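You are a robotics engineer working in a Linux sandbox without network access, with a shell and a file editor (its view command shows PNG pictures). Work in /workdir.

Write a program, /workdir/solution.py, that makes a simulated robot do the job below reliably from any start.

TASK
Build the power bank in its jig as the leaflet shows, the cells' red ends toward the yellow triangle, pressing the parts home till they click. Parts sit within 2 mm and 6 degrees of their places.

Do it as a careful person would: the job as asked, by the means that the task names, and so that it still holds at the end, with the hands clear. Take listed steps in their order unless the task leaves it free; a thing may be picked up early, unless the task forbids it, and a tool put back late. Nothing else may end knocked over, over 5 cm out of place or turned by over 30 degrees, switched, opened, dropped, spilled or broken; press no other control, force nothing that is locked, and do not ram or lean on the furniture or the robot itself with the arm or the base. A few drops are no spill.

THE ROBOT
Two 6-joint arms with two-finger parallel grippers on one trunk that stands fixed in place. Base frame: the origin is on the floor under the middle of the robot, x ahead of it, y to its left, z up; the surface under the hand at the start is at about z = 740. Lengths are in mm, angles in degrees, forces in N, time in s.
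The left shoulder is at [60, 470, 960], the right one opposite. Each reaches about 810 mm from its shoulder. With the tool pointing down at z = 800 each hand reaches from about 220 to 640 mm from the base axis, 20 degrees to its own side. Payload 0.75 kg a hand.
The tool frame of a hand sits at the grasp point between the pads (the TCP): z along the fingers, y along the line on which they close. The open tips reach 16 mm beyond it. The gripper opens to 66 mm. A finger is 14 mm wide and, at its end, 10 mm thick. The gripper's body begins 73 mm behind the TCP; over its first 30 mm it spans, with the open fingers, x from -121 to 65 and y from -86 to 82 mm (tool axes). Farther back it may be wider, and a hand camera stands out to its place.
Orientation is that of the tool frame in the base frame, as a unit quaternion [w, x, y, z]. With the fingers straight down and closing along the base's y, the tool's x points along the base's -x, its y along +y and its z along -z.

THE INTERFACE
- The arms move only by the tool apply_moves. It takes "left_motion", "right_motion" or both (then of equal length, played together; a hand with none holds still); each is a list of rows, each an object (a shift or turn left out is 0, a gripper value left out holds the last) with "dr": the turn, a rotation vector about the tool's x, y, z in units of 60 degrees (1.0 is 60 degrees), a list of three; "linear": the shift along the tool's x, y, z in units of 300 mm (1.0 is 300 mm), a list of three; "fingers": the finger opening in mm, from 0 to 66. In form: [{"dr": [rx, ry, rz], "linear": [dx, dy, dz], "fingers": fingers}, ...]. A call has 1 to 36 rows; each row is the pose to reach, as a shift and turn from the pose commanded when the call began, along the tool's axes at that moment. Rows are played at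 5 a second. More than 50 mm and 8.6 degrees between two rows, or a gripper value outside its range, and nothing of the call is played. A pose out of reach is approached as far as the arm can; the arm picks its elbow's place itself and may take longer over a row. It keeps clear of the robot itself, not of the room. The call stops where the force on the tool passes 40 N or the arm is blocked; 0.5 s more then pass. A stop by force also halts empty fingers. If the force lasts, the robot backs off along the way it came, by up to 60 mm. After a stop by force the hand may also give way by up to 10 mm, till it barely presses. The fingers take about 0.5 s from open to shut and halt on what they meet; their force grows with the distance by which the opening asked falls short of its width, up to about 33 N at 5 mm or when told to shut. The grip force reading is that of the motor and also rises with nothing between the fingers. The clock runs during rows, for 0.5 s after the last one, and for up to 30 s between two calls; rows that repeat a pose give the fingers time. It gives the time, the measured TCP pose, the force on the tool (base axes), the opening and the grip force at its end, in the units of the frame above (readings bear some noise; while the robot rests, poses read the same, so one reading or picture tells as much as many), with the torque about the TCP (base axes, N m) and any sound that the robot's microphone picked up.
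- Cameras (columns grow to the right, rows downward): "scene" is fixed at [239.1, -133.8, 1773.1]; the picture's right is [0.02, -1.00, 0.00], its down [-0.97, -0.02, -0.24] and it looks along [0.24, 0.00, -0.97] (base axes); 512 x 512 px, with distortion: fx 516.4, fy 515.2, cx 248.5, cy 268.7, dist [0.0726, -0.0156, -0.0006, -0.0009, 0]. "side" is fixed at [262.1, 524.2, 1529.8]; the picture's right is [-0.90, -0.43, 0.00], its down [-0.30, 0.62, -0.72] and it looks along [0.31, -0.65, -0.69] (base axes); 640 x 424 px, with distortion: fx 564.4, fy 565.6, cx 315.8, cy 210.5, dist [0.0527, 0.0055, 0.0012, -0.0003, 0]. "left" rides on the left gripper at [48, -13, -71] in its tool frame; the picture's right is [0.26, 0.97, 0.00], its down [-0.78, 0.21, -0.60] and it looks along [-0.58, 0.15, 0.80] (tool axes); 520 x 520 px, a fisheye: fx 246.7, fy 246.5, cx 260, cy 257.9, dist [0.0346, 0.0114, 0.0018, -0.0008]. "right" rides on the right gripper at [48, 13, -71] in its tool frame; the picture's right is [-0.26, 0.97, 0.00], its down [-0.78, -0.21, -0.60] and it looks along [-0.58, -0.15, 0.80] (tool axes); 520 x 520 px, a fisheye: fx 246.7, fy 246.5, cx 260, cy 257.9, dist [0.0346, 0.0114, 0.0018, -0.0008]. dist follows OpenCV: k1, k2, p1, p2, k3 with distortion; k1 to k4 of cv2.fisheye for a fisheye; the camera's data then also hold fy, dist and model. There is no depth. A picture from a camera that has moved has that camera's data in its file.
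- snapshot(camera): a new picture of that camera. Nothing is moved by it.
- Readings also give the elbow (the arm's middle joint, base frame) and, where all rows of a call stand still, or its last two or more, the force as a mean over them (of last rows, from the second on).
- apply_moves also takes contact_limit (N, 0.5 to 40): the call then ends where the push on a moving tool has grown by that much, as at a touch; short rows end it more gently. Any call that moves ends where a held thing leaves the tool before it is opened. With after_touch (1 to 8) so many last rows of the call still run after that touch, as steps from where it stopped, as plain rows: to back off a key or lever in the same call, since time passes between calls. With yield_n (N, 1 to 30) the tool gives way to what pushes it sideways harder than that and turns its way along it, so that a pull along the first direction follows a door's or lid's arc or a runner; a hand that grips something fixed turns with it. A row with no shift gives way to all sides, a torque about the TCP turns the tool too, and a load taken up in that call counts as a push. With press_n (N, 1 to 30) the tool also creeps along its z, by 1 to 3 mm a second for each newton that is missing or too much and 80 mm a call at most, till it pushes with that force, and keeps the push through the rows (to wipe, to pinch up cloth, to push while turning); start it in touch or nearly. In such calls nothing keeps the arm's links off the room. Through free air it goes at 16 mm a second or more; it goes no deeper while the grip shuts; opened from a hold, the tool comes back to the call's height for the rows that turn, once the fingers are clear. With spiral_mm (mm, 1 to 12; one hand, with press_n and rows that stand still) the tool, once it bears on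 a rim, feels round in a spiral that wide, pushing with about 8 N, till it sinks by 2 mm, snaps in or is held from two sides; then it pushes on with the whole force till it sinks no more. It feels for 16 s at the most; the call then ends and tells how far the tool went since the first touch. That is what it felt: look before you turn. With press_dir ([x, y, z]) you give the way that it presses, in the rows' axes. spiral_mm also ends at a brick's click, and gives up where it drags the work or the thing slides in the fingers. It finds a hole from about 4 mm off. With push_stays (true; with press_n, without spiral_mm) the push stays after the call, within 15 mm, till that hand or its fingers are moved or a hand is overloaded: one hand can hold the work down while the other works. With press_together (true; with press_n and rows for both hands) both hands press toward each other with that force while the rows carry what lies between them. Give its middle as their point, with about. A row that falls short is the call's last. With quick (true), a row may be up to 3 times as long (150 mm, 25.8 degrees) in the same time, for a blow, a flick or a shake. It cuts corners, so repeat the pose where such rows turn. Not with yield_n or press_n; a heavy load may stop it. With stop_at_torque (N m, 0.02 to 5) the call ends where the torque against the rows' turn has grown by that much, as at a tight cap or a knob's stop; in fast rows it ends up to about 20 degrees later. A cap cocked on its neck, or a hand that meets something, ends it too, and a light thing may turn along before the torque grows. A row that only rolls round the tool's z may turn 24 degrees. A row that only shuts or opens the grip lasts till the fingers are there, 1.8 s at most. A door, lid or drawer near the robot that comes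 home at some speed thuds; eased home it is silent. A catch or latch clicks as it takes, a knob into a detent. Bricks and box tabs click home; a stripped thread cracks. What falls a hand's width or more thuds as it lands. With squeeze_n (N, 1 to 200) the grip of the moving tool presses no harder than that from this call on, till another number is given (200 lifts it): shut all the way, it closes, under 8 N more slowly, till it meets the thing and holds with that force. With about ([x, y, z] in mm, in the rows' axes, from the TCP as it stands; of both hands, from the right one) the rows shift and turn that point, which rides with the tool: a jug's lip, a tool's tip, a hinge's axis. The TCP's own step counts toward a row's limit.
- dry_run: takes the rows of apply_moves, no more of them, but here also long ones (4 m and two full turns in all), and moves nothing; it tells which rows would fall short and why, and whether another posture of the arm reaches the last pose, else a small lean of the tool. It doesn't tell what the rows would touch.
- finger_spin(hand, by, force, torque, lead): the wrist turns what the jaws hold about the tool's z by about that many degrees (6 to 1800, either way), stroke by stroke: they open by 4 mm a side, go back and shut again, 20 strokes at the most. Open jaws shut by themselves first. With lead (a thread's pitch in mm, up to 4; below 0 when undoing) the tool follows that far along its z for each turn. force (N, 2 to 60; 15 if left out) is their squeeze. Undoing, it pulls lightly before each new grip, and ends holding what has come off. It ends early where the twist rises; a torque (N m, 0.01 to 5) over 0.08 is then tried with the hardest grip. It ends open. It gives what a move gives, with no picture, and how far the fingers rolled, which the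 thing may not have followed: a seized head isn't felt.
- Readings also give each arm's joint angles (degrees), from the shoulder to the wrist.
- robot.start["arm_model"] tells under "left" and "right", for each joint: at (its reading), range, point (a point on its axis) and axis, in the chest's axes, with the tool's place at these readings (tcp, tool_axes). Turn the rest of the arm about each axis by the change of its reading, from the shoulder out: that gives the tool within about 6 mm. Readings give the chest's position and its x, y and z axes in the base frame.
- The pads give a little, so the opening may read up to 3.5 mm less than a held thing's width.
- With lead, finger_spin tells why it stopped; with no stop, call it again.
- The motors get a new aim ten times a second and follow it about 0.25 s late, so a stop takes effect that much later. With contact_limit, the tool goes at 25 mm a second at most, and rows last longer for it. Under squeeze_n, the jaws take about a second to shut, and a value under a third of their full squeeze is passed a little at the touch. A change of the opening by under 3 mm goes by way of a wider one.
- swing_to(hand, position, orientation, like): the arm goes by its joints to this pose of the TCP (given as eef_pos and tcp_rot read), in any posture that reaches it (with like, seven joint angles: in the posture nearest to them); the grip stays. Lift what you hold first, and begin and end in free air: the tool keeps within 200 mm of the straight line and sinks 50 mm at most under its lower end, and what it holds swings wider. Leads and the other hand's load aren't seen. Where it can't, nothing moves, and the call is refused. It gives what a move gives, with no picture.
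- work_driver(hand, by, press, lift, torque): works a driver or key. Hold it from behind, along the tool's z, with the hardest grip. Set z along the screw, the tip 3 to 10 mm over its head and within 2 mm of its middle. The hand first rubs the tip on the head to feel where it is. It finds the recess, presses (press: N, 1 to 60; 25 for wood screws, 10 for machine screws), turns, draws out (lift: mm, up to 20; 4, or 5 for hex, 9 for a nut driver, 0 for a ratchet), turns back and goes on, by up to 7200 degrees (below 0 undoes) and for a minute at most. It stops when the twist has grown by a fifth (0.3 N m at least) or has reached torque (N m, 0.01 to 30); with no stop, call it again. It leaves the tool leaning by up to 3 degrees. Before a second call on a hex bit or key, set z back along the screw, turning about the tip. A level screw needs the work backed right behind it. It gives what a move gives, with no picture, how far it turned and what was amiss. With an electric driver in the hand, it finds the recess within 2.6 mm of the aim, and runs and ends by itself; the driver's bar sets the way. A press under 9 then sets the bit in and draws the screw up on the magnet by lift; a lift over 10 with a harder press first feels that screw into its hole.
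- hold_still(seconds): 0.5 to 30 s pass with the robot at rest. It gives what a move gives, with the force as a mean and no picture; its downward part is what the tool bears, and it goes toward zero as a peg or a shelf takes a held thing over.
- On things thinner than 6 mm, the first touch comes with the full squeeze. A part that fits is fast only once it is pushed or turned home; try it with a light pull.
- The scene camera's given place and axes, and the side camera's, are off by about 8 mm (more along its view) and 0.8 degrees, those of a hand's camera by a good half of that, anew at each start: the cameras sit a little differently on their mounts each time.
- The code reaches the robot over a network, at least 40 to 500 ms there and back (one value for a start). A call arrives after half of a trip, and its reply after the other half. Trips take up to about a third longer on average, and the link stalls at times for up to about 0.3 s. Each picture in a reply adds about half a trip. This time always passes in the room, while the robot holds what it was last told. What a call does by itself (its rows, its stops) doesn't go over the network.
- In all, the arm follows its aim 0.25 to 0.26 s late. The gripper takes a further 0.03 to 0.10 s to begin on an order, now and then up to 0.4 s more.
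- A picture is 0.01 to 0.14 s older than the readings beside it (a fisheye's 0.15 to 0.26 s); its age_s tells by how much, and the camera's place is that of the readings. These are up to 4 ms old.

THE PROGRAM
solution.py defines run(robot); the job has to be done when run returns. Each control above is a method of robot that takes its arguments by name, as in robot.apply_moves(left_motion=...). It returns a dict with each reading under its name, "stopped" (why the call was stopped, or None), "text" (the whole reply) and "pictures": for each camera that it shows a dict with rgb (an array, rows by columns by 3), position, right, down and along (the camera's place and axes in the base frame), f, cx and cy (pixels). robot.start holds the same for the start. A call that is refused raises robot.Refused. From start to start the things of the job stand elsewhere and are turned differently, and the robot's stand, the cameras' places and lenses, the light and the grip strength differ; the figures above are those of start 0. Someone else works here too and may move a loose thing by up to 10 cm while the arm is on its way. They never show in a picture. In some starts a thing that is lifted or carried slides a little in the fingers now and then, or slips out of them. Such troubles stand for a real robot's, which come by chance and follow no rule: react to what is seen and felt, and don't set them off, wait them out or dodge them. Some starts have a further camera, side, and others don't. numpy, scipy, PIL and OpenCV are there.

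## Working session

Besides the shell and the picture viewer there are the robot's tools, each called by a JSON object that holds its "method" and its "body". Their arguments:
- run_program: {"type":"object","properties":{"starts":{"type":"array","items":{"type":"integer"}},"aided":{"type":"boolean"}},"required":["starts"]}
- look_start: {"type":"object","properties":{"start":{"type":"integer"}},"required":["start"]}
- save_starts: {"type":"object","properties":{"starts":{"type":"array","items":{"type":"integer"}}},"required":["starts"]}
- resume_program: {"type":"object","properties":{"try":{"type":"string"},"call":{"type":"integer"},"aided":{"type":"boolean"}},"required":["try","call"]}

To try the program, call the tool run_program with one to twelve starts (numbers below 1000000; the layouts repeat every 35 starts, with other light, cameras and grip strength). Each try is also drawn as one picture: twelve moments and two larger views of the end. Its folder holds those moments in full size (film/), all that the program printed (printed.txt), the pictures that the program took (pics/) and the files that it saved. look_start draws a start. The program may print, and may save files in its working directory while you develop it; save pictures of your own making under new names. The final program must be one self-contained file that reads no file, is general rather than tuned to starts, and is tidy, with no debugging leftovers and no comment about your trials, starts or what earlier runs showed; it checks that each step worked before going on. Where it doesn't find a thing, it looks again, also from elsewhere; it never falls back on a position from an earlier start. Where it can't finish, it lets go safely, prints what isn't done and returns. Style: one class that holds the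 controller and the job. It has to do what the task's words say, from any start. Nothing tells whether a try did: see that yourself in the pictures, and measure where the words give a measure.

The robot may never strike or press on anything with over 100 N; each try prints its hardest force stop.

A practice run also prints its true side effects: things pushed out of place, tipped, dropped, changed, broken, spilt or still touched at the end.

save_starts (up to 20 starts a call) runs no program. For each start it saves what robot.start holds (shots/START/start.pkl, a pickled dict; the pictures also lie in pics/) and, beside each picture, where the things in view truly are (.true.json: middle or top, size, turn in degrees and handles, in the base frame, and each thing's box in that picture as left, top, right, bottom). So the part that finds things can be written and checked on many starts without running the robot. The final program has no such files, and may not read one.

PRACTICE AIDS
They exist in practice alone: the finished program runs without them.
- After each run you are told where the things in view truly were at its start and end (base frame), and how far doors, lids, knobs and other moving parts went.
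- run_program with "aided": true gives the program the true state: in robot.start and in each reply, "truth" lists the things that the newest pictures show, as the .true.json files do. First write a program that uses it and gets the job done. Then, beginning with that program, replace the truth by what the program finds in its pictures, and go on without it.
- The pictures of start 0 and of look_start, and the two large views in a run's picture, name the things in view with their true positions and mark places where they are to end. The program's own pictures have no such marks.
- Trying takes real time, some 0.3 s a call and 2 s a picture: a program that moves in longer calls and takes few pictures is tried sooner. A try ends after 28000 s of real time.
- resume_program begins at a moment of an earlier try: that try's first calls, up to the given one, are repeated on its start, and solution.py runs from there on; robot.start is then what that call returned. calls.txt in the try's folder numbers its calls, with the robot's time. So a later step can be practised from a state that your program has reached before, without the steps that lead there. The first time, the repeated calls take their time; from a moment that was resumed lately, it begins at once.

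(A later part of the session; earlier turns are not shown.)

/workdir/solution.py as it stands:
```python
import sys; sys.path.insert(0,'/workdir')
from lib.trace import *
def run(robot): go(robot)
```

```bash
cd /workdir; ./lg 035 11 | grep -v settle | sed -n '7,60p' | cut -c1-165
```

```text
 46 130 overview scene
 52 149 locate lower shell at [329. 92.] 0.47 m372 (332.4 111.8 757.9 h2.0 up0.92) TRUE(332 113 758 h-178 t24) #1 5.0s
 57 167 locate lower shell at [332. 110.] 0.52 m512 (332.7 111.8 757.4 h-178.3 up0.91) TRUE(332 113 758 h-178 t24) #2 5.2s
 62 186 locate lower shell at [439. 112.] 0.08 m-162 (415.7 135.1 767.6 h-157.4 up-0.94) TRUE(332 113 758 h-178 t24) #3 4.4s
 67 203 locate upper shell at [330. 12.] 0.98 m456 (329.0 11.4 758.7 h0.4) TRUE(328 13 759 h0) #4 2.8s
 75 234 locate cell at [239. -194.] 0.76 m152 (247.5 -194.0 749.4 h-3.4) TRUE(245 -194 749 h-4) #5 1.8s
 82 257 locate cell at [599. -80.] 0.93 m198 (598.6 -85.4 748.9 h-106.6) TRUE(597 -86 749 h-107 t16) #6 1.8s
 88 279 locate cell at [452. -185.] 0.79 m158 (445.4 -185.6 749.5 h-166.8) TRUE(444 -186 749 h-167) #7 1.9s
 93 298 locate cell at [329. -129.] 0.68 m122 (325.4 -117.7 754.0 h124.4) TRUE(324 -118 754 h124) #8 2.0s
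 101 329 locate port panel at [574. 171.] 0.77 m114 (573.7 170.3 748.9 h61.7) TRUE(573 170 749 h61) #9 5.5s
 106 350 locate charge board at [481. 93.] 0.62 m155 (480.6 92.2 755.5 h0.4) TRUE(480 93 755 h0) #10 3.1s
 114 380 locate torch panel at [424. -79.] 0.86 m136 (426.7 -73.7 753.9 h-176.0) TRUE(425 -74 754 h-177) #11 5.5s
 122 412 locate indicator at [481. 35.] 0.87 m202 (480.8 34.4 758.2 h0.5) TRUE(480 35 758 h0) #12 4.4s
 130 442 locate window at [482. -55.] 0.83 m79 (482.0 -53.9 754.1 h0.3) TRUE(480 -55 755 h0) #13 3.0s
 136 466 locate button at [562. -128.] 0.93 m54 (562.4 -128.3 747.4 h80.0) TRUE(561 -130 747 h127) #14 2.8s
 136 466 STEP 0 lower shell cpu 96 mem 226
 136 466 plan lower shell None 0.3s
 136 466 turning 15.35888666327701 60.74122360026815
 142 489 refit lower shell 0.62 1274 [-0.02 -0.57 0.23 0.1 0.17 0.28] (332.6 111.7 757.7 h-178.1 up0.92) TRUE(332 113 758 h-178 t24) #15
 142 489 locate lower shell at [333. 112.] 0.62 m413 (332.6 111.7 757.7 h-178.1 up0.92) TRUE(332 113 758 h-178 t24) #16 4.1s
 144 496 refit lower shell 0.59 2657 [0.1 -0.01 0.04 -0.01 0.05 -0.] (332.7 111.7 757.7 h-178.1 up0.91) TRUE(332 113 758 h-178 t24) #17
 144 496 locate lower shell at [333. 112.] 0.59 m771 (332.7 111.7 757.7 h-178.1 up0.91) TRUE(332 113 758 h-178 t24) #18 6.0s
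 150 523 RECOVER the fingers do not get around the lower shell
 157 538 locate lower shell at [333. 112.] 0.60 m714 (331.4 116.2 755.9 h-177.7 up0.93) TRUE(330 117 756 h-178 t21) #19 6.1s
 157 538 plan lower shell None 0.3s
 157 538 RECOVER the lower shell lies where the hands cannot take it
 162 555 overview scene
 168 573 locate charge board at [481. 93.] 0.62 m153 (481.1 92.4 755.0 h0.5) TRUE(480 93 755 h0) #20 3.0s
 176 603 locate window at [482. -54.] 0.82 m77 (482.1 -53.9 754.3 h0.2) TRUE(480 -55 755 h0) #21 2.6s
 176 603 plan lower shell None 0.3s
 176 603 RECOVER the lower shell lies where the hands cannot take it
 178 609 plan lower shell None 0.3s
 178 609 RECOVER the lower shell lies where the hands cannot take it
 183 619 overview scene
 189 638 locate charge board at [481. 93.] 0.60 m148 (481.0 92.8 755.1 h0.6) TRUE(480 93 755 h0) #22 2.9s
 197 667 locate window at [482. -54.] 0.81 m77 (481.9 -53.7 754.4 h0.3) TRUE(480 -55 755 h0) #23 2.7s
 197 667 plan lower shell None 0.3s
 197 667 RECOVER the lower shell lies where the hands cannot take it
 199 673 plan lower shell None 0.3s
 199 673 RECOVER the lower shell lies where the hands cannot take it
 204 684 overview scene
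 210 702 locate charge board at [481. 93.] 0.60 m145 (481.1 93.0 755.5 h0.6) TRUE(480 93 755 h0) #24 3.0s
 218 731 locate window at [482. -54.] 0.79 m78 (481.8 -53.8 754.0 h0.2) TRUE(480 -55 755 h0) #25 2.7s
 218 731 plan lower shell None 0.3s
 218 731 RECOVER the lower shell lies where the hands cannot take it
 220 738 plan lower shell None 0.3s
 220 738 RECOVER the lower shell lies where the hands cannot take it
 225 748 overview scene
 231 766 locate charge board at [481. 93.] 0.60 m148 (481.4 93.0 755.6 h0.4) TRUE(480 93 755 h0) #26 3.2s
 239 796 locate window at [482. -54.] 0.78 m75 (481.9 -53.8 754.4 h0.3) TRUE(480 -55 755 h0) #27 3.2s
 239 796 plan lower shell None 0.4s
 239 796 RECOVER the lower shell lies where the hands cannot take it
 241 803 plan lower shell None 0.4s
 241 803 RECOVER the lower shell lies where the hands cannot take it
```

```bash
cd /workdir; ls; wc -l src/*; cat build.sh; cat lg
```

```text
__pycache__
an1.py
an2.py
an27.py
an27b.py
an29.py
an3.py
an4.py
build.sh
ed.py
ev1.py
ev2.py
ev3.py
ev4.py
ev5.py
ev6.py
ev7.py
ev8.py
fm.py
fv.py
lg
lib
meas.pkl
meas.py
mk1.py
pics
plantest.py
py
runs
scratch
sfm.py
shots
sol_trace.py
sol_wig.py
solution.py
src
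src_old1
src_old2
src_old3
start0
t1.py
t2.py
t3.py
t4.py
t5.py
t6.py
t7.py
t8.py
t9.py
tab.py
tab2.py
tools_montage.py
v
    85 src/a_head.py
    58 src/b_solids.py
    85 src/c_models.py
   256 src/d_vision.py
    75 src/e_arms.py
   185 src/f_grips.py
   198 src/g_search.py
   265 src/h_control.py
   342 src/i_sight.py
   159 src/j_plan.py
   301 src/k_job.py
    88 src/l_run.py
  2097 total
#!/bin/bash
cd /workdir; cat src/*.py > solution.py
#!/bin/bash
# lg run start from to : compact log
f=$(ls -d /workdir/runs/$1_start$2)/log.txt
awk -v a=${3:-0} -v b=${4:-99999} '{n=$1; gsub(/[\[\]]/,"",n); if (n+0>=a && n+0<=b) print}' $f | grep -v ' asm ' | sed -E 's/ up1.00//g; s/ +/ /g; s/\[ /[/g; s/ \]/]/g; s/; the commanded pose is now the measured one//; s/ t0\)/)/' | cut -c1-190
```

```bash
cd /workdir; cat src/a_* src/f_* src/h_*
```

```text
"""Builds the power bank in its jig.

Every part is described by a few convex solids. Their edges are fitted to the
pictures of the hand cameras, which gives the place of a part, its seat in the
fingers and the place of the jig. The same fits calibrate the arms. The joints'
friction is compensated in joint space.

Lengths are in mm; poses are 4 x 4 matrices; angles are in radians unless a
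function says otherwise.
"""
from contextlib import suppress
from itertools import product
from types import SimpleNamespace as Record

import cv2
import numpy as np
from scipy.optimize import linprog
from scipy.spatial import ConvexHull

cv2.setNumThreads(1)

DEG = np.pi / 180
UP = np.array([0.0, 0.0, 1.0])
TABLE = 740.0


# ---------------------------------------------------------------- rigid poses

def shift(x=0.0, y=0.0, z=0.0):
    pose = np.eye(4)
    pose[:3, 3] = x, y, z
    return pose


def twist(step):
    """The pose that turns by the rotation vector step[3:] and shifts by step[:3]."""
    pose = shift(*step[:3])
    pose[:3, :3] = cv2.Rodrigues(np.array(step[3:], float))[0]
    return pose


def turn(x=0.0, y=0.0, z=0.0):
    """The pose that turns by a rotation vector given in degrees."""
    return twist([0, 0, 0, x * DEG, y * DEG, z * DEG])


def untwist(pose):
    rot = pose[:3, :3]
    axis = np.array([rot[2, 1] - rot[1, 2], rot[0, 2] - rot[2, 0], rot[1, 0] - rot[0, 1]]) / 2
    sine, cosine = np.linalg.norm(axis), (np.trace(rot) - 1) / 2
    if cosine < -0.99:
        return np.r_[pose[:3, 3], cv2.Rodrigues(rot)[0].ravel()]
    return np.r_[pose[:3, 3], axis * np.arctan2(sine, cosine) / max(sine, 1e-12)]


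def inverse(pose):
    result = np.eye(4)
    result[:3, :3] = pose[:3, :3].T
    result[:3, 3] = -pose[:3, :3].T @ pose[:3, 3]
    return result


def apply(pose, points):
    return np.asarray(points, float) @ pose[:3, :3].T + pose[:3, 3]


def unit(vectors):
    return vectors / np.maximum(np.linalg.norm(vectors, axis=-1, keepdims=True), 1e-12)


def heading(pose):
    """The direction of a pose's x axis on the table, in degrees."""
    return np.arctan2(pose[1, 0], pose[0, 0]) / DEG


def spun(pose, yaw):
    """A pose turned about the vertical through its origin by yaw degrees."""
    return shift(*pose[:3, 3]) @ turn(z=yaw) @ shift(*-pose[:3, 3]) @ pose


def spread(*sigmas):
    """Standard deviations of three shifts in mm and three turns in degrees."""
    return np.array(sigmas, float) * [1, 1, 1, DEG, DEG, DEG]


# ---------------------------------------------------------------------- grips

def skin(corners, spacing):
    """Points all over a solid with eight corners."""
    corners = corners.reshape(2, 2, 2, 3)
    counts = [int(np.linalg.norm(np.diff(corners, axis=axis), axis=-1).max() / spacing) + 2 for axis in range(3)]
    shares = np.array(list(product(*[np.linspace(0, 1, count) for count in counts])))
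    shares = shares[((shares == 0) | (shares == 1)).any(1)]
    return np.einsum("in,jn,kn,ijkl->nl", *[np.array([1 - share, share]) for share in shares.T], corners)


WEDGE = np.where(box(0, 1, 0, 1, 0, 1)[:, 2:], box(-1, 9, 0.4, 2, 0, TIP), box(-18.7, 18.9, 4.9, 23.6, -34, 0))
FINGER_SKIN = np.vstack([skin(box(-7, 7, 0, 10, 13, TIP), 1.8), skin(box(-7, 7, 0, 10, -8, 10), 3.6), skin(WEDGE, 5)])
HAND_SKIN = np.vstack([skin(solid, 12) for solid in (
    box(-40, 40, -86, 86, -110, -73), box(30, 65, -33, 33, -100, -62), box(-121, -40, -36, 36, -120, -73),
    box(-22, 29, -61, 61, -73, -38), box(-45, 45, -45, 45, -240, -120))])
HAND_ENDS = np.array([(-121, 0, -73, 1), (65, 0, -62, 1)])
CORNER, GRAIN = np.array([160.0, -520.0]), 0.5
MARGINS = (0.5, 1.5, 3.5, 8.0)
TRUNK_FRONT, TRUNK_TOP = 189.0, 822.0


def relief_of(bodies):
    """Height maps of bodies and of the robot's trunk, each grown sideways by one of the margins."""
    heights = np.full((1320, 1840), TABLE, np.float32)
    heights[:int((TRUNK_FRONT - CORNER[0]) / GRAIN)] = TRUNK_TOP
    for thing in bodies:
        model, (rot, place) = thing.model, (thing.pose[:3, :3], thing.pose[:3, 3])
        for corners, planes in zip(model.solids, np.split(model.planes, model.starts[1:])):
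            corners, normals = apply(thing.pose, corners), planes[:, :3] @ rot.T
            cells = np.round((corners[:, :2] - CORNER) / GRAIN).astype(np.int32)
            low, high = np.clip(cells.min(0), 0, heights.shape), np.clip(cells.max(0) + 1, 0, heights.shape)
            if (high <= low).any() or corners[:, 2].max() <= TABLE:
                continue
            x, y = (CORNER[axis] + GRAIN * np.arange(low[axis], high[axis]) for axis in (0, 1))
            top = np.full(high - low, corners[:, 2].max())
            for normal, offset in zip(normals, planes[:, 3] - normals @ place):
                if normal[2] > 0.1:
                    top = np.minimum(top, -(offset + normal[0] * x[:, None] + normal[1] * y) / normal[2])
            covered = cv2.fillConvexPoly(np.zeros(top.shape, np.uint8), cv2.convexHull((cells - low)[:, ::-1].copy()), 1)
            window = heights[low[0]:high[0], low[1]:high[1]]
            np.maximum(window, top * covered, out=window, casting="unsafe")
    return [cv2.dilate(heights, np.ones((int(2 * margin / GRAIN) + 1,) * 2, np.uint8)) for margin in MARGINS]


def height_at(heights, points):
    cells = np.clip(((points[..., :2] - CORNER) / GRAIN + 0.5).astype(int), 0, np.array(heights.shape) - 1)
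    return heights[cells[..., 0], cells[..., 1]]


def overlap(maps, points):
    """For each height map, how far the points must rise to be above it."""
    cells = np.clip(((points[:, :2] - CORNER) / GRAIN + 0.5).astype(int), 0, np.array(maps[0].shape) - 1)
    return np.array([(heights[cells[:, 0], cells[:, 1]] - points[:, 2]).max() for heights in maps])


def finger_overlap(relief, tool, gap):
    fingers = FINGER_SKIN + (0, gap / 2, 0)
    return overlap(relief[:3], apply(tool, np.vstack([fingers, fingers * (1, -1, 1)])))


def hand_overlap(relief, tool):
    return overlap(relief[3:], apply(tool, HAND_SKIN))[0] + 4


def apart(sort, first, second):
    """How far the corners of a kind of part lie apart in two poses, on the level and in height."""
    corners = apply(first, sort.model.corners)
    gaps = np.array([np.abs(apply(second @ twin, sort.model.corners) - corners) for twin in sort.twins])
    gaps = gaps[(gaps ** 2).sum((1, 2)).argmin()]
    return np.hypot(gaps[:, 0], gaps[:, 1]).max(), gaps[:, 2].max()


def same_room(model, first, second):
    """Whether a model takes up about the same room in two poses, whichever way round it is."""
    both = np.array([apply(inverse(one) @ other, model.points) for one, other in ((first, second), (second, first))])
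    return np.maximum(model.low - both, both - model.high).max() < 3


def lies_level(pose):
    return np.abs(pose[2, :3]).max() > np.cos(1.5 * DEG)


def keeping_level(pose, sigma):
    """The spread of a fit in which a part that lies level is expected to stay so."""
    return np.minimum(sigma, spread(99, 99, 99, 0.2, 0.2, 99)) if lies_level(pose) else sigma


def standing(model, pose, level):
    """A pose raised or lowered so that the model stands on a level."""
    return shift(z=level - apply(pose, model.points)[:, 2].min()) @ pose


def leaning(model, pose, relief):
    """The pose in which a model comes to rest when it is lowered onto a relief."""
    points = apply(pose, skin(model.corners, 3))
    points = points[points[:, 2] < points[:, 2].min() + 1]
    levers = np.c_[np.ones(len(points)), points[:, :2] - pose[:2, 3]]
    rise, along, across = linprog([1, 0, 0], -levers, points[:, 2] - height_at(relief[0], points),
                                  bounds=[(None, None), (-0.5, 0.5), (-0.5, 0.5)]).x
    return shift(*pose[:3, 3]) @ twist([0, 0, rise, across, -along, 0]) @ shift(*-pose[:3, 3]) @ pose


def grips(width, yaw, point, depth, cost=0.0, corner=0, pitches=(0, 8, 16, 24, 32, 40, 47)):
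    """Ways to pinch a part at a point, which the pads cover by depth.

    With yaw 0 the fingers close along the part's y. Leaning pads meet the point with
    their middle, or with their lower or upper corner if corner is 1 or -1.
    """
    found = []
    for flip, pitch in product((0, 180), sorted({sign * pitch for pitch in pitches for sign in (1, -1)})):
        touch = np.array([np.sign(-pitch) * (6.5 - depth) * corner, 0, TIP - depth])
        pose = shift(*point) @ turn(z=yaw + flip) @ DOWN @ turn(y=pitch) @ shift(*-touch)
        found.append(Record(pose=pose, width=width, touch=touch, cost=cost))
    return found


def in_stances(stances, ways):
    """Grips that are given for a part as it lies in each of some stances."""
    return [Record(**dict(vars(way), pose=inverse(stance) @ way.pose)) for stance in stances for way in ways]


def tilting_grips(width, height, depth, corner):
    """Grips that lean so far that they can stand a part up or lay it down, from its top or its bottom."""
    return in_stances(FLAT, grips(width, 0, (0, 0, height), depth, 4, corner, (40, 45, 50, 56)))


def long_grips(width, places, height, depth, scale, cost=0, corner=0):
    """Grips across a long part; those far from its middle cost more."""
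    return [way for x in places for way in grips(width, 0, (x, 0, height), depth, cost + (x / scale) ** 2, corner)]


def kind(model, colour, ways, stances, press=None, **traits):
    """A kind of part, with its grips, the ways in which it can lie and the point at which it is pressed home.

    twins are turns that make no difference to it; alike is a turn that does, but cannot be seen.
    It meets the rim of its seat at rim above it and lies at rest above it till it is pressed.
    It is held with squeeze and pressed with force at the most.
    """
    usual = dict(twins=np.eye(4)[None], alike=None, rim=0.0, rest=1.0, squeeze=15, force=20)
    return Record(model=model, colour=colour, grips=ways, stances=stances, press=press, **{**usual, **traits})


FLAT = (np.eye(4), turn(x=180))
ON_SIDE = (turn(y=90), turn(y=-90))
CELL_GRIPS = (long_grips(18, (0, 10, -10, 20, -20), 0, 2.5, 12) + long_grips(18, (0, 18, -18), 0, 1.2, 12, 6, 1))
BOARD_GRIPS = grips(40, 0, (0, 0, -1.7), 0.9, 0, 1) + grips(22, 90, (0, 0, -1.7), 0.9, 1, 1)
INDICATOR_GRIPS = (grips(20, 0, (0, 0, 2), 2.2, 0, 1) + grips(12, 90, (0, 0, 2), 2.2, 0, 1)
                   + tilting_grips(20, 2.6, 1.2, 0))
BUTTON_GRIPS = (grips(9, 0, (0, 0, 5), 2.2, 0, 1) + tilting_grips(9, 4, 2.2, -1)
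                + in_stances(ON_SIDE[:1], grips(9, 0, (0, 0, 0), 2, 1, 1) + grips(15, 90, (0, 0, 0.5), 2, 1, 1)))
PANEL_GRIPS = ([way for y in (0, 6, -6) for way in grips(6, 90, (0, y, 7), 2.2, abs(y) / 6)]
               + grips(38.7, 0, (0, 0, 6), 2.5, 3, 1) + tilting_grips(38.7, 6, 1.2, -1)
               + in_stances(ON_SIDE, grips(18.6, 90, (0, 0, 0.8), 2, 1, 1) + grips(38.7, 0, (0, 0, 0), 1.3, 3, 1)))
WINDOW_GRIPS = grips(17, 90, (0, 0, 0.9), 1.3, 0, 1) + grips(25, 0, (0, 0, 0.9), 1.3, 0, 1)
KINDS = {
    "lower shell": kind(LOWER_SHELL, RUST, long_grips(47.8, (0, -25, -50), -1, 4, 25), FLAT, rim=7.1, rest=0, squeeze=25),
    "cell": kind(CELL, GREEN, CELL_GRIPS, FLAT[:1], (0, 0, 9), rest=7, force=28,
                 twins=np.array([turn(x=roll) for roll in (0, 8, -8, 16, -16, 22, -22, 28, -28, 33, -33)])),
    "charge board": kind(CHARGE_BOARD, NAVY, BOARD_GRIPS, FLAT, (0, 5, -0.6)),
    "indicator": kind(INDICATOR, (135, 138, 140), INDICATOR_GRIPS, FLAT + ON_SIDE, (0, 0, 4.8), alike=turn(z=180)),
    "button": kind(BUTTON, BLACK, BUTTON_GRIPS, FLAT + ON_SIDE[:1], (0, 0, 7.5), alike=turn(x=180),
                   twins=np.array([turn(z=yaw) for yaw in range(0, 360, 30)])),
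    "torch panel": kind(TORCH_PANEL, WHITE, PANEL_GRIPS, FLAT + ON_SIDE, (0, 0, 9.3), alike=turn(x=180), rim=9.7, rest=2),
    "port panel": kind(PORT_PANEL, BLACK, PANEL_GRIPS, FLAT + ON_SIDE, (0, 0, 9.3), rim=9.7, rest=2),
    "upper shell": kind(UPPER_SHELL, ORANGE, long_grips(47.8, (0, -25, -50), 0.5, 3.5, 25), FLAT, (0, 0, 5.4),
                        rim=9.4, squeeze=25),
    "window": kind(WINDOW, BLACK, WINDOW_GRIPS, FLAT, (0, 0, 1.5), alike=turn(z=180))}

# The leaflet's steps: each part with the place of its middle above the lower shell's underside.
STEPS = (("lower shell", 0, 0, 6.7), ("cell", -23.1, 11, 11), ("cell", 45.4, 11, 11), ("cell", -23.1, -11, 11),
         ("cell", 45.4, -11, 11), ("charge board", -69.2, 0, 10.2), ("indicator", -69.2, 6.85, 14.1),
         ("button", -69.2, -12, 16.8), ("torch panel", 84.7, 0, 11.3), ("port panel", -84.7, 0, 11.3),
         ("upper shell", 0, 0, 16.6), ("window", -69.2, 6.85, 23.3))
BED = 19.4

# Where the parts board has stands for parts.
STANDS = {"lower shell": (-52, 108), "upper shell": (-52, 28), "charge board": (100, 108), "indicator": (100, 50),
          "window": (100, -40)}


def stand_of(name):
    return shift(*STANDS[name], CRADLES.high[2] - KINDS[name].model.low[2])


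# ------------------------------------------------------------ controller and job

CALIBRATION_SPREAD = np.r_[1.5, 2, 2, 2.5, 2.5, 2.5, 1, 1, 1, 4, 4, 4, 0.6, 0.6, 0.6]
CRUISE = 835.0
MIDDLE = np.array([400.0, -100.0])
DETOUR_COST = 4.0
SURE_MATCH, GOOD_MATCH, POOR_MATCH = 0.65, 0.52, 0.35
LEAST_MERIT = 8.0
NOTHING = Record(merit=-np.inf, score=0.0, pose=None)

# Where each arm takes the pictures that calibrate it: offsets from the jig or the parts board, and a yaw.
LEFT_STOPS = ((0, -20, 170, 0), (-60, 0, 90, -90), (0, 20, 80, -170), (-80, -60, 130, 70), (40, 0, 80, 0), (-50, 0, 70, -30))
RIGHT_STOPS = ((-40, -40, 190, 0), (-100, -100, 100, 90), (80, -120, 100, 170), (-100, 60, 130, -70), (60, -60, 90, 0),
               (-120, -120, 80, 30))


def cheapest_route(taking, leaving):
    """The cost and the steps of the cheapest way from place 0 to place 1.

    The arguments hold a cost for each place and each way to hold. A step tells whether
    the part is left or taken, at which place, and in which way.
    """
    rest = np.where(np.arange(len(taking)) == 1, 0, np.inf)
    for _ in range(4):
        onward = (leaving + rest[:, None]).min(0) + DETOUR_COST
        rest = (taking + onward).min(1)
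        rest[1] = 0
    steps, place = [], 0
    while place != 1 and np.isfinite(rest[place]):
        way = (taking[place] + onward).argmin()
        goal = (leaving[:, way] + rest).argmin()
        steps, place = steps + [(0, place, way), (1, goal, way)], goal
    return rest[0], steps


def new_step():
    """The record of what happens while one part is built in."""
    return Record(clicks=0, popped=False, tried=[], presses=0, refusals=0, mishaps=0)


class Mishap(Exception):
    """A step did not go as planned."""


class PowerBankBuilder:
    """Drives the two arms and does the job."""

    def __init__(self, robot):
        self.robot = robot
        self.left, self.right = self.arms = [self.new_arm("left", 1, 0), self.new_arm("right", -1, 15)]
        self.jig = Record(name="jig", model=JIG, pose=None, slots=slice(30, 33))
        self.tray = Record(name="parts board", model=TRAY, pose=None, slots=slice(33, 36))
        self.state = np.zeros(36)
        self.covariance = np.diag(np.r_[CALIBRATION_SPREAD, CALIBRATION_SPREAD, 20, 20, 3, 20, 20, 3] ** 2)
        self.parts = [Record(name=name, kind=KINDS[name], model=KINDS[name].model, seat=shift(*place), pose=None,
                             last_seen=None, done=False, in_hand=None, grip=None) for name, *place in STEPS]
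        self.obstacles, self.first_tones = [], {}
        self.calibrated, self.step = False, new_step()
        self.note(robot.start)

    def new_arm(self, name, side, first_slot):
        start = self.robot.start
        shoulder = np.round(np.add(start["arm_model"][name]["point"][1], start["chest position"]))
        return Record(name=name, side=side, shoulder=shoulder, slots=slice(first_slot, first_slot + 15),
                      command=read_pose(start, name), joints=None, gap=66.0, force=None, held=None, parked=False,
                      lead=np.zeros(6), bias=np.zeros(6))

    # ------------------------------------------------------------------ motion

    def note(self, reply):
        """Takes over the readings of a reply. A part clicks home with a snap and comes out again with a pop."""
        heard = str(reply.get("heard"))
        self.step.clicks += heard.count("snap") - heard.count("pop")
        self.step.popped |= "pop" in heard
        for arm in self.arms:
            if arm.name + "_eef_pos" in reply:
                arm.joints = joint_angles(arm.shoulder, read_pose(reply, arm.name))
                arm.gap, arm.force = reply[arm.name + "_finger_gap"], np.array(reply[arm.name + "_force"])
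        return reply

    @property
    def clicked(self):
        """Whether the part of this step has clicked home, and no other has come out."""
        return self.step.clicks > 0

    def hand(self, arm, joints=None, state=None):
        """Where the tool truly is."""
        joints = arm.joints if joints is None else joints
        calibration = (self.state if state is None else state)[arm.slots]
        return tool_pose(arm.shoulder, joints + joint_errors(calibration, joints))

    def holder(self, part):
        return next((arm for arm in self.arms if arm.held is part), None)

    def solve(self, arm, pose):
        """The motor angles that truly bring the tool to a pose."""
        links = joint_angles(arm.shoulder, pose)
        calibration = self.state[arm.slots]
        return links - joint_errors(calibration, links - joint_errors(calibration, links))

    def reaches(self, arm, pose):
        return within_reach(self.solve(arm, pose))

    def aim(self, arm, joints):
        """The command under which the motors come to rest at these angles."""
        return joints + droop(joints) + FRICTION * arm.lead + arm.bias

    def synchronise(self, arm):
        """Gives the arm an absolute command, from which the relative ones are reckoned."""
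        arm.lead, arm.bias = np.zeros(6), np.zeros(6)
        arm.command = tool_pose(arm.shoulder, self.aim(arm, arm.joints))
        try:
            self.note(self.robot.swing_to(hand=arm.name, position=arm.command[:3, 3].tolist(),
                                          orientation=quaternion(arm.command)))
        except self.robot.Refused:
            pass

    def play(self, arm, aims, gap=None, **options):
        """Commands the motors through a list of joint angles."""
        path = [arm.command]
        for aim in aims:
            last = path[-1]
            step = untwist(inverse(last) @ tool_pose(arm.shoulder, aim))
            count = int(max(np.linalg.norm(step[:3]) / 46, np.linalg.norm(step[3:]) / DEG / 8)) + 1
            path += [last @ twist(step * (index + 1) / count) for index in range(count)]
        for begin in range(1, len(path), 20):
            poses = path[begin:begin + 20]
            steps = [untwist(inverse(arm.command) @ pose) for pose in poses]
            rows = [dict(linear=(step[:3] / 300).tolist(), dr=(step[3:] / DEG / 60).tolist()) for step in steps]
            if gap is not None:
                rows = [dict(row, fingers=float(gap)) for row in rows]
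            reply = self.note(self.robot.apply_moves(**{arm.name + "_motion": rows}, **options))
            arm.command = poses[-1]
            if reply["stopped"]:
                arm.command = read_pose(reply, arm.name)
                raise Mishap(f"the {arm.name} arm was stopped: {reply['stopped']}")

    def glide(self, arm, path, gap=None, free=True, holds=2, start=None):
        """Follows joint angles, leading each motor by its friction; coming down in free air, it learns what is missing."""
        aims, last = [], arm.joints if start is None else start
        falling = np.diff([self.hand(arm, joints)[2, 3] for joints in ([last] + path)[-2:]]) < 0
        for joints in path:
            arm.lead = np.clip(arm.lead + (joints - last) / 0.005, -1, 1)
            aims.append(self.aim(arm, joints))
            last = joints
        self.play(arm, aims + aims[-1:] * holds, gap)
        if free and falling:
            arm.bias = arm.bias + 0.45 * np.clip(last - arm.joints, -3, 3)
            if np.abs(arm.bias).max() > 1.8:
                self.synchronise(arm)

    def line(self, arm, start, goal, stride):
        """Joint angles along which the tool goes straight, while its roll joint turns evenly."""
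        first, last = self.hand(arm, start), self.hand(arm, goal)
        lean = np.arccos(np.clip(first[:3, 2] @ last[:3, 2], -1, 1)) / DEG
        swing = np.abs(goal - start)[[0, 3, 5]].sum() + lean
        count = int(np.ceil(max(np.linalg.norm((last - first)[:3, 3]) / stride, swing / 6.5, 1)))
        path = []
        for share in np.arange(1, count + 1) / count:
            pose = self.hand(arm, start + share * (goal - start))
            pose[:3, 3] = (first + share * (last - first))[:3, 3]
            joints = self.solve(arm, pose)
            path.append(joints if joints[2] > min(start[2], goal[2]) - 3 else start + share * (goal - start))
        return path

    def move(self, arm, *poses, stride=35.0, gap=None, free=True):
        path, start = [], arm.joints
        for pose in poses:
            path += self.line(arm, start, self.solve(arm, pose), stride)
            start = path[-1]
        self.glide(arm, path, gap, free)

    def swing_in(self, arm, pose, point, rise=5.0, free=True):
        """Comes down on a pose slowly, rocking about a point of the tool so that no joint sticks."""
        pivot = shift(*apply(pose, point)) @ turn(z=self.solve(arm, pose)[0])
        start = self.solve(arm, shift(z=rise) @ pivot @ turn(x=1.1, y=-1.1) @ inverse(pivot) @ pose)
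        path = self.line(arm, arm.joints, start, 3.0) + self.line(arm, start, self.solve(arm, pose), rise / 7.5)
        self.glide(arm, path, free=free, holds=3)

    def miss(self, arm, pose, point):
        """How far a point of the tool is from where a pose has it."""
        return apply(self.hand(arm), point) - apply(pose, point)

    def settle(self, arm, pose, point, tolerance, tries=6):
        """Swings in until a point of the tool is in its place; tells how far off it is left."""
        for _ in range(tries):
            if self.clicked or np.linalg.norm(self.miss(arm, pose, point) * (1, 1, 0.6)) < tolerance:
                break
            self.swing_in(arm, pose, point)
            tolerance *= 1.15
        return np.linalg.norm(self.miss(arm, pose, point))

    def above(self, arm, pose):
        """A pose at cruising height over another, drawn in toward the shoulder as far as needed."""
        inward = unit((arm.shoulder - pose[:3, 3]) * (1, 1, 0))
        for step in range(0, 120, 10):
            raised = shift(*(step * inward + UP * max(CRUISE - pose[2, 3], 0))) @ pose
            if self.reaches(arm, raised):
                break
        return raised

    def way_out(self, arm, pose):
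        """The poses that lead up from a pose, and back from the leaflets to where the hand can turn."""
        raised = self.above(arm, pose)
        limit = min([thing.model.low[0] - 100 for thing in self.obstacles if thing.model.high[2] > CRUISE], default=np.inf)
        drawn = shift(min(limit - raised[0, 3], 0)) @ raised
        return [raised, drawn] if raised[0, 3] > limit + 5 and self.reaches(arm, drawn) else [raised]

    def travel(self, arm, pose, gap=None):
        """Goes up, across and down to a pose."""
        here = self.hand(arm)
        if np.hypot(*(pose - here)[:2, 3]) < 15 and np.linalg.norm(untwist(inverse(here) @ pose)[3:]) < 10 * DEG:
            self.move(arm, pose, stride=12, gap=gap)
        else:
            self.move(arm, *self.way_out(arm, here), *self.way_out(arm, pose)[::-1], pose, stride=30, gap=gap)

    def park(self, arm):
        if not arm.parked:
            self.travel(arm, shift(300, arm.side * 600, 900) @ DOWN)
            arm.parked = True

    def take_turn(self, arm):
        """Gets the other arm out of the way."""
        self.park(self.right if arm is self.left else self.left)
        arm.parked = False

    def set_gap(self, arm, gap, **options):
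        self.play(arm, [joint_angles(arm.shoulder, arm.command)] * 3, gap, **options)

    def wrist_turns(self, arm, joints, point, offsets):
        """The turns of the wrist joints that give a point of the tool offsets in x, y and yaw.

        The wrist follows small orders to which the larger joints stick.
        """
        tools = [self.hand(arm, joints + step) for step in np.eye(7, 6)[3:] * 0.01]
        places = np.array([[*apply(tool, point)[:2], untwist(tool @ inverse(tools[3]))[5] / DEG] for tool in tools])
        return np.array(offsets) @ np.linalg.inv((places[:3] - places[3]) / 0.01) @ np.eye(6)[3:]

    def wiggle(self, arm, pose, point, length, phase):
        """Feels for an opening: a point of the tool circles ever wider about its place in a pose, and sinks by 3 mm."""
        radii = np.r_[np.linspace(0, 3, 26), 2, 1, 0]
        beats = np.arange(len(radii))
        circles = np.c_[np.cos(0.85 * beats + phase), np.sin(0.85 * beats + phase),
                        np.sin(0.53 * beats + phase) / length / DEG]
        miss = np.r_[self.miss(arm, pose, point)[:2], untwist(self.hand(arm) @ inverse(pose))[5] / DEG]
        path = np.array([self.solve(arm, shift(z=-depth) @ pose) for depth in np.linspace(0, 3, len(radii))])
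        start = np.r_[self.solve(arm, shift(z=0.1) @ pose)[:3], arm.joints[3:]]
        path += self.wrist_turns(arm, path[0], point, radii[:, None] * circles - miss)
        self.glide(arm, list(path), free=False, start=start)

    def push(self, arm, pose, point, force):
        """Bears down with a point of the tool, which the wrist keeps over the place that a pose gives it."""
        turns = self.wrist_turns(arm, arm.joints, point, [*np.clip(-self.miss(arm, pose, point)[:2], -2.5, 2.5), 0])
        heights = np.array([apply(self.hand(arm, arm.joints + step), point)[2] for step in np.eye(7, 6) * 0.01])
        wind = (heights[6] - heights[:6]) * force / (0.01 * DEG) / STIFFNESS
        arm.lead = np.clip(np.r_[wind[:3], turns[3:]] / 0.1, -1, 1)
        start, goal = joint_angles(arm.shoulder, arm.command), self.aim(arm, arm.joints + turns) + wind
        self.play(arm, [start + (goal - start) * share for share in (0.3, 0.6, 0.8, 1, 1, 1)])

    def bear_down(self, arm, pose, point, most):
        """Pushes harder and harder, till a part clicks home or the tool has sunk far below a pose."""
        for force in range(4, most + 1, 4):
            if not self.clicked and self.miss(arm, pose, point)[2] > -8:
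                self.push(arm, pose, point, force)
```

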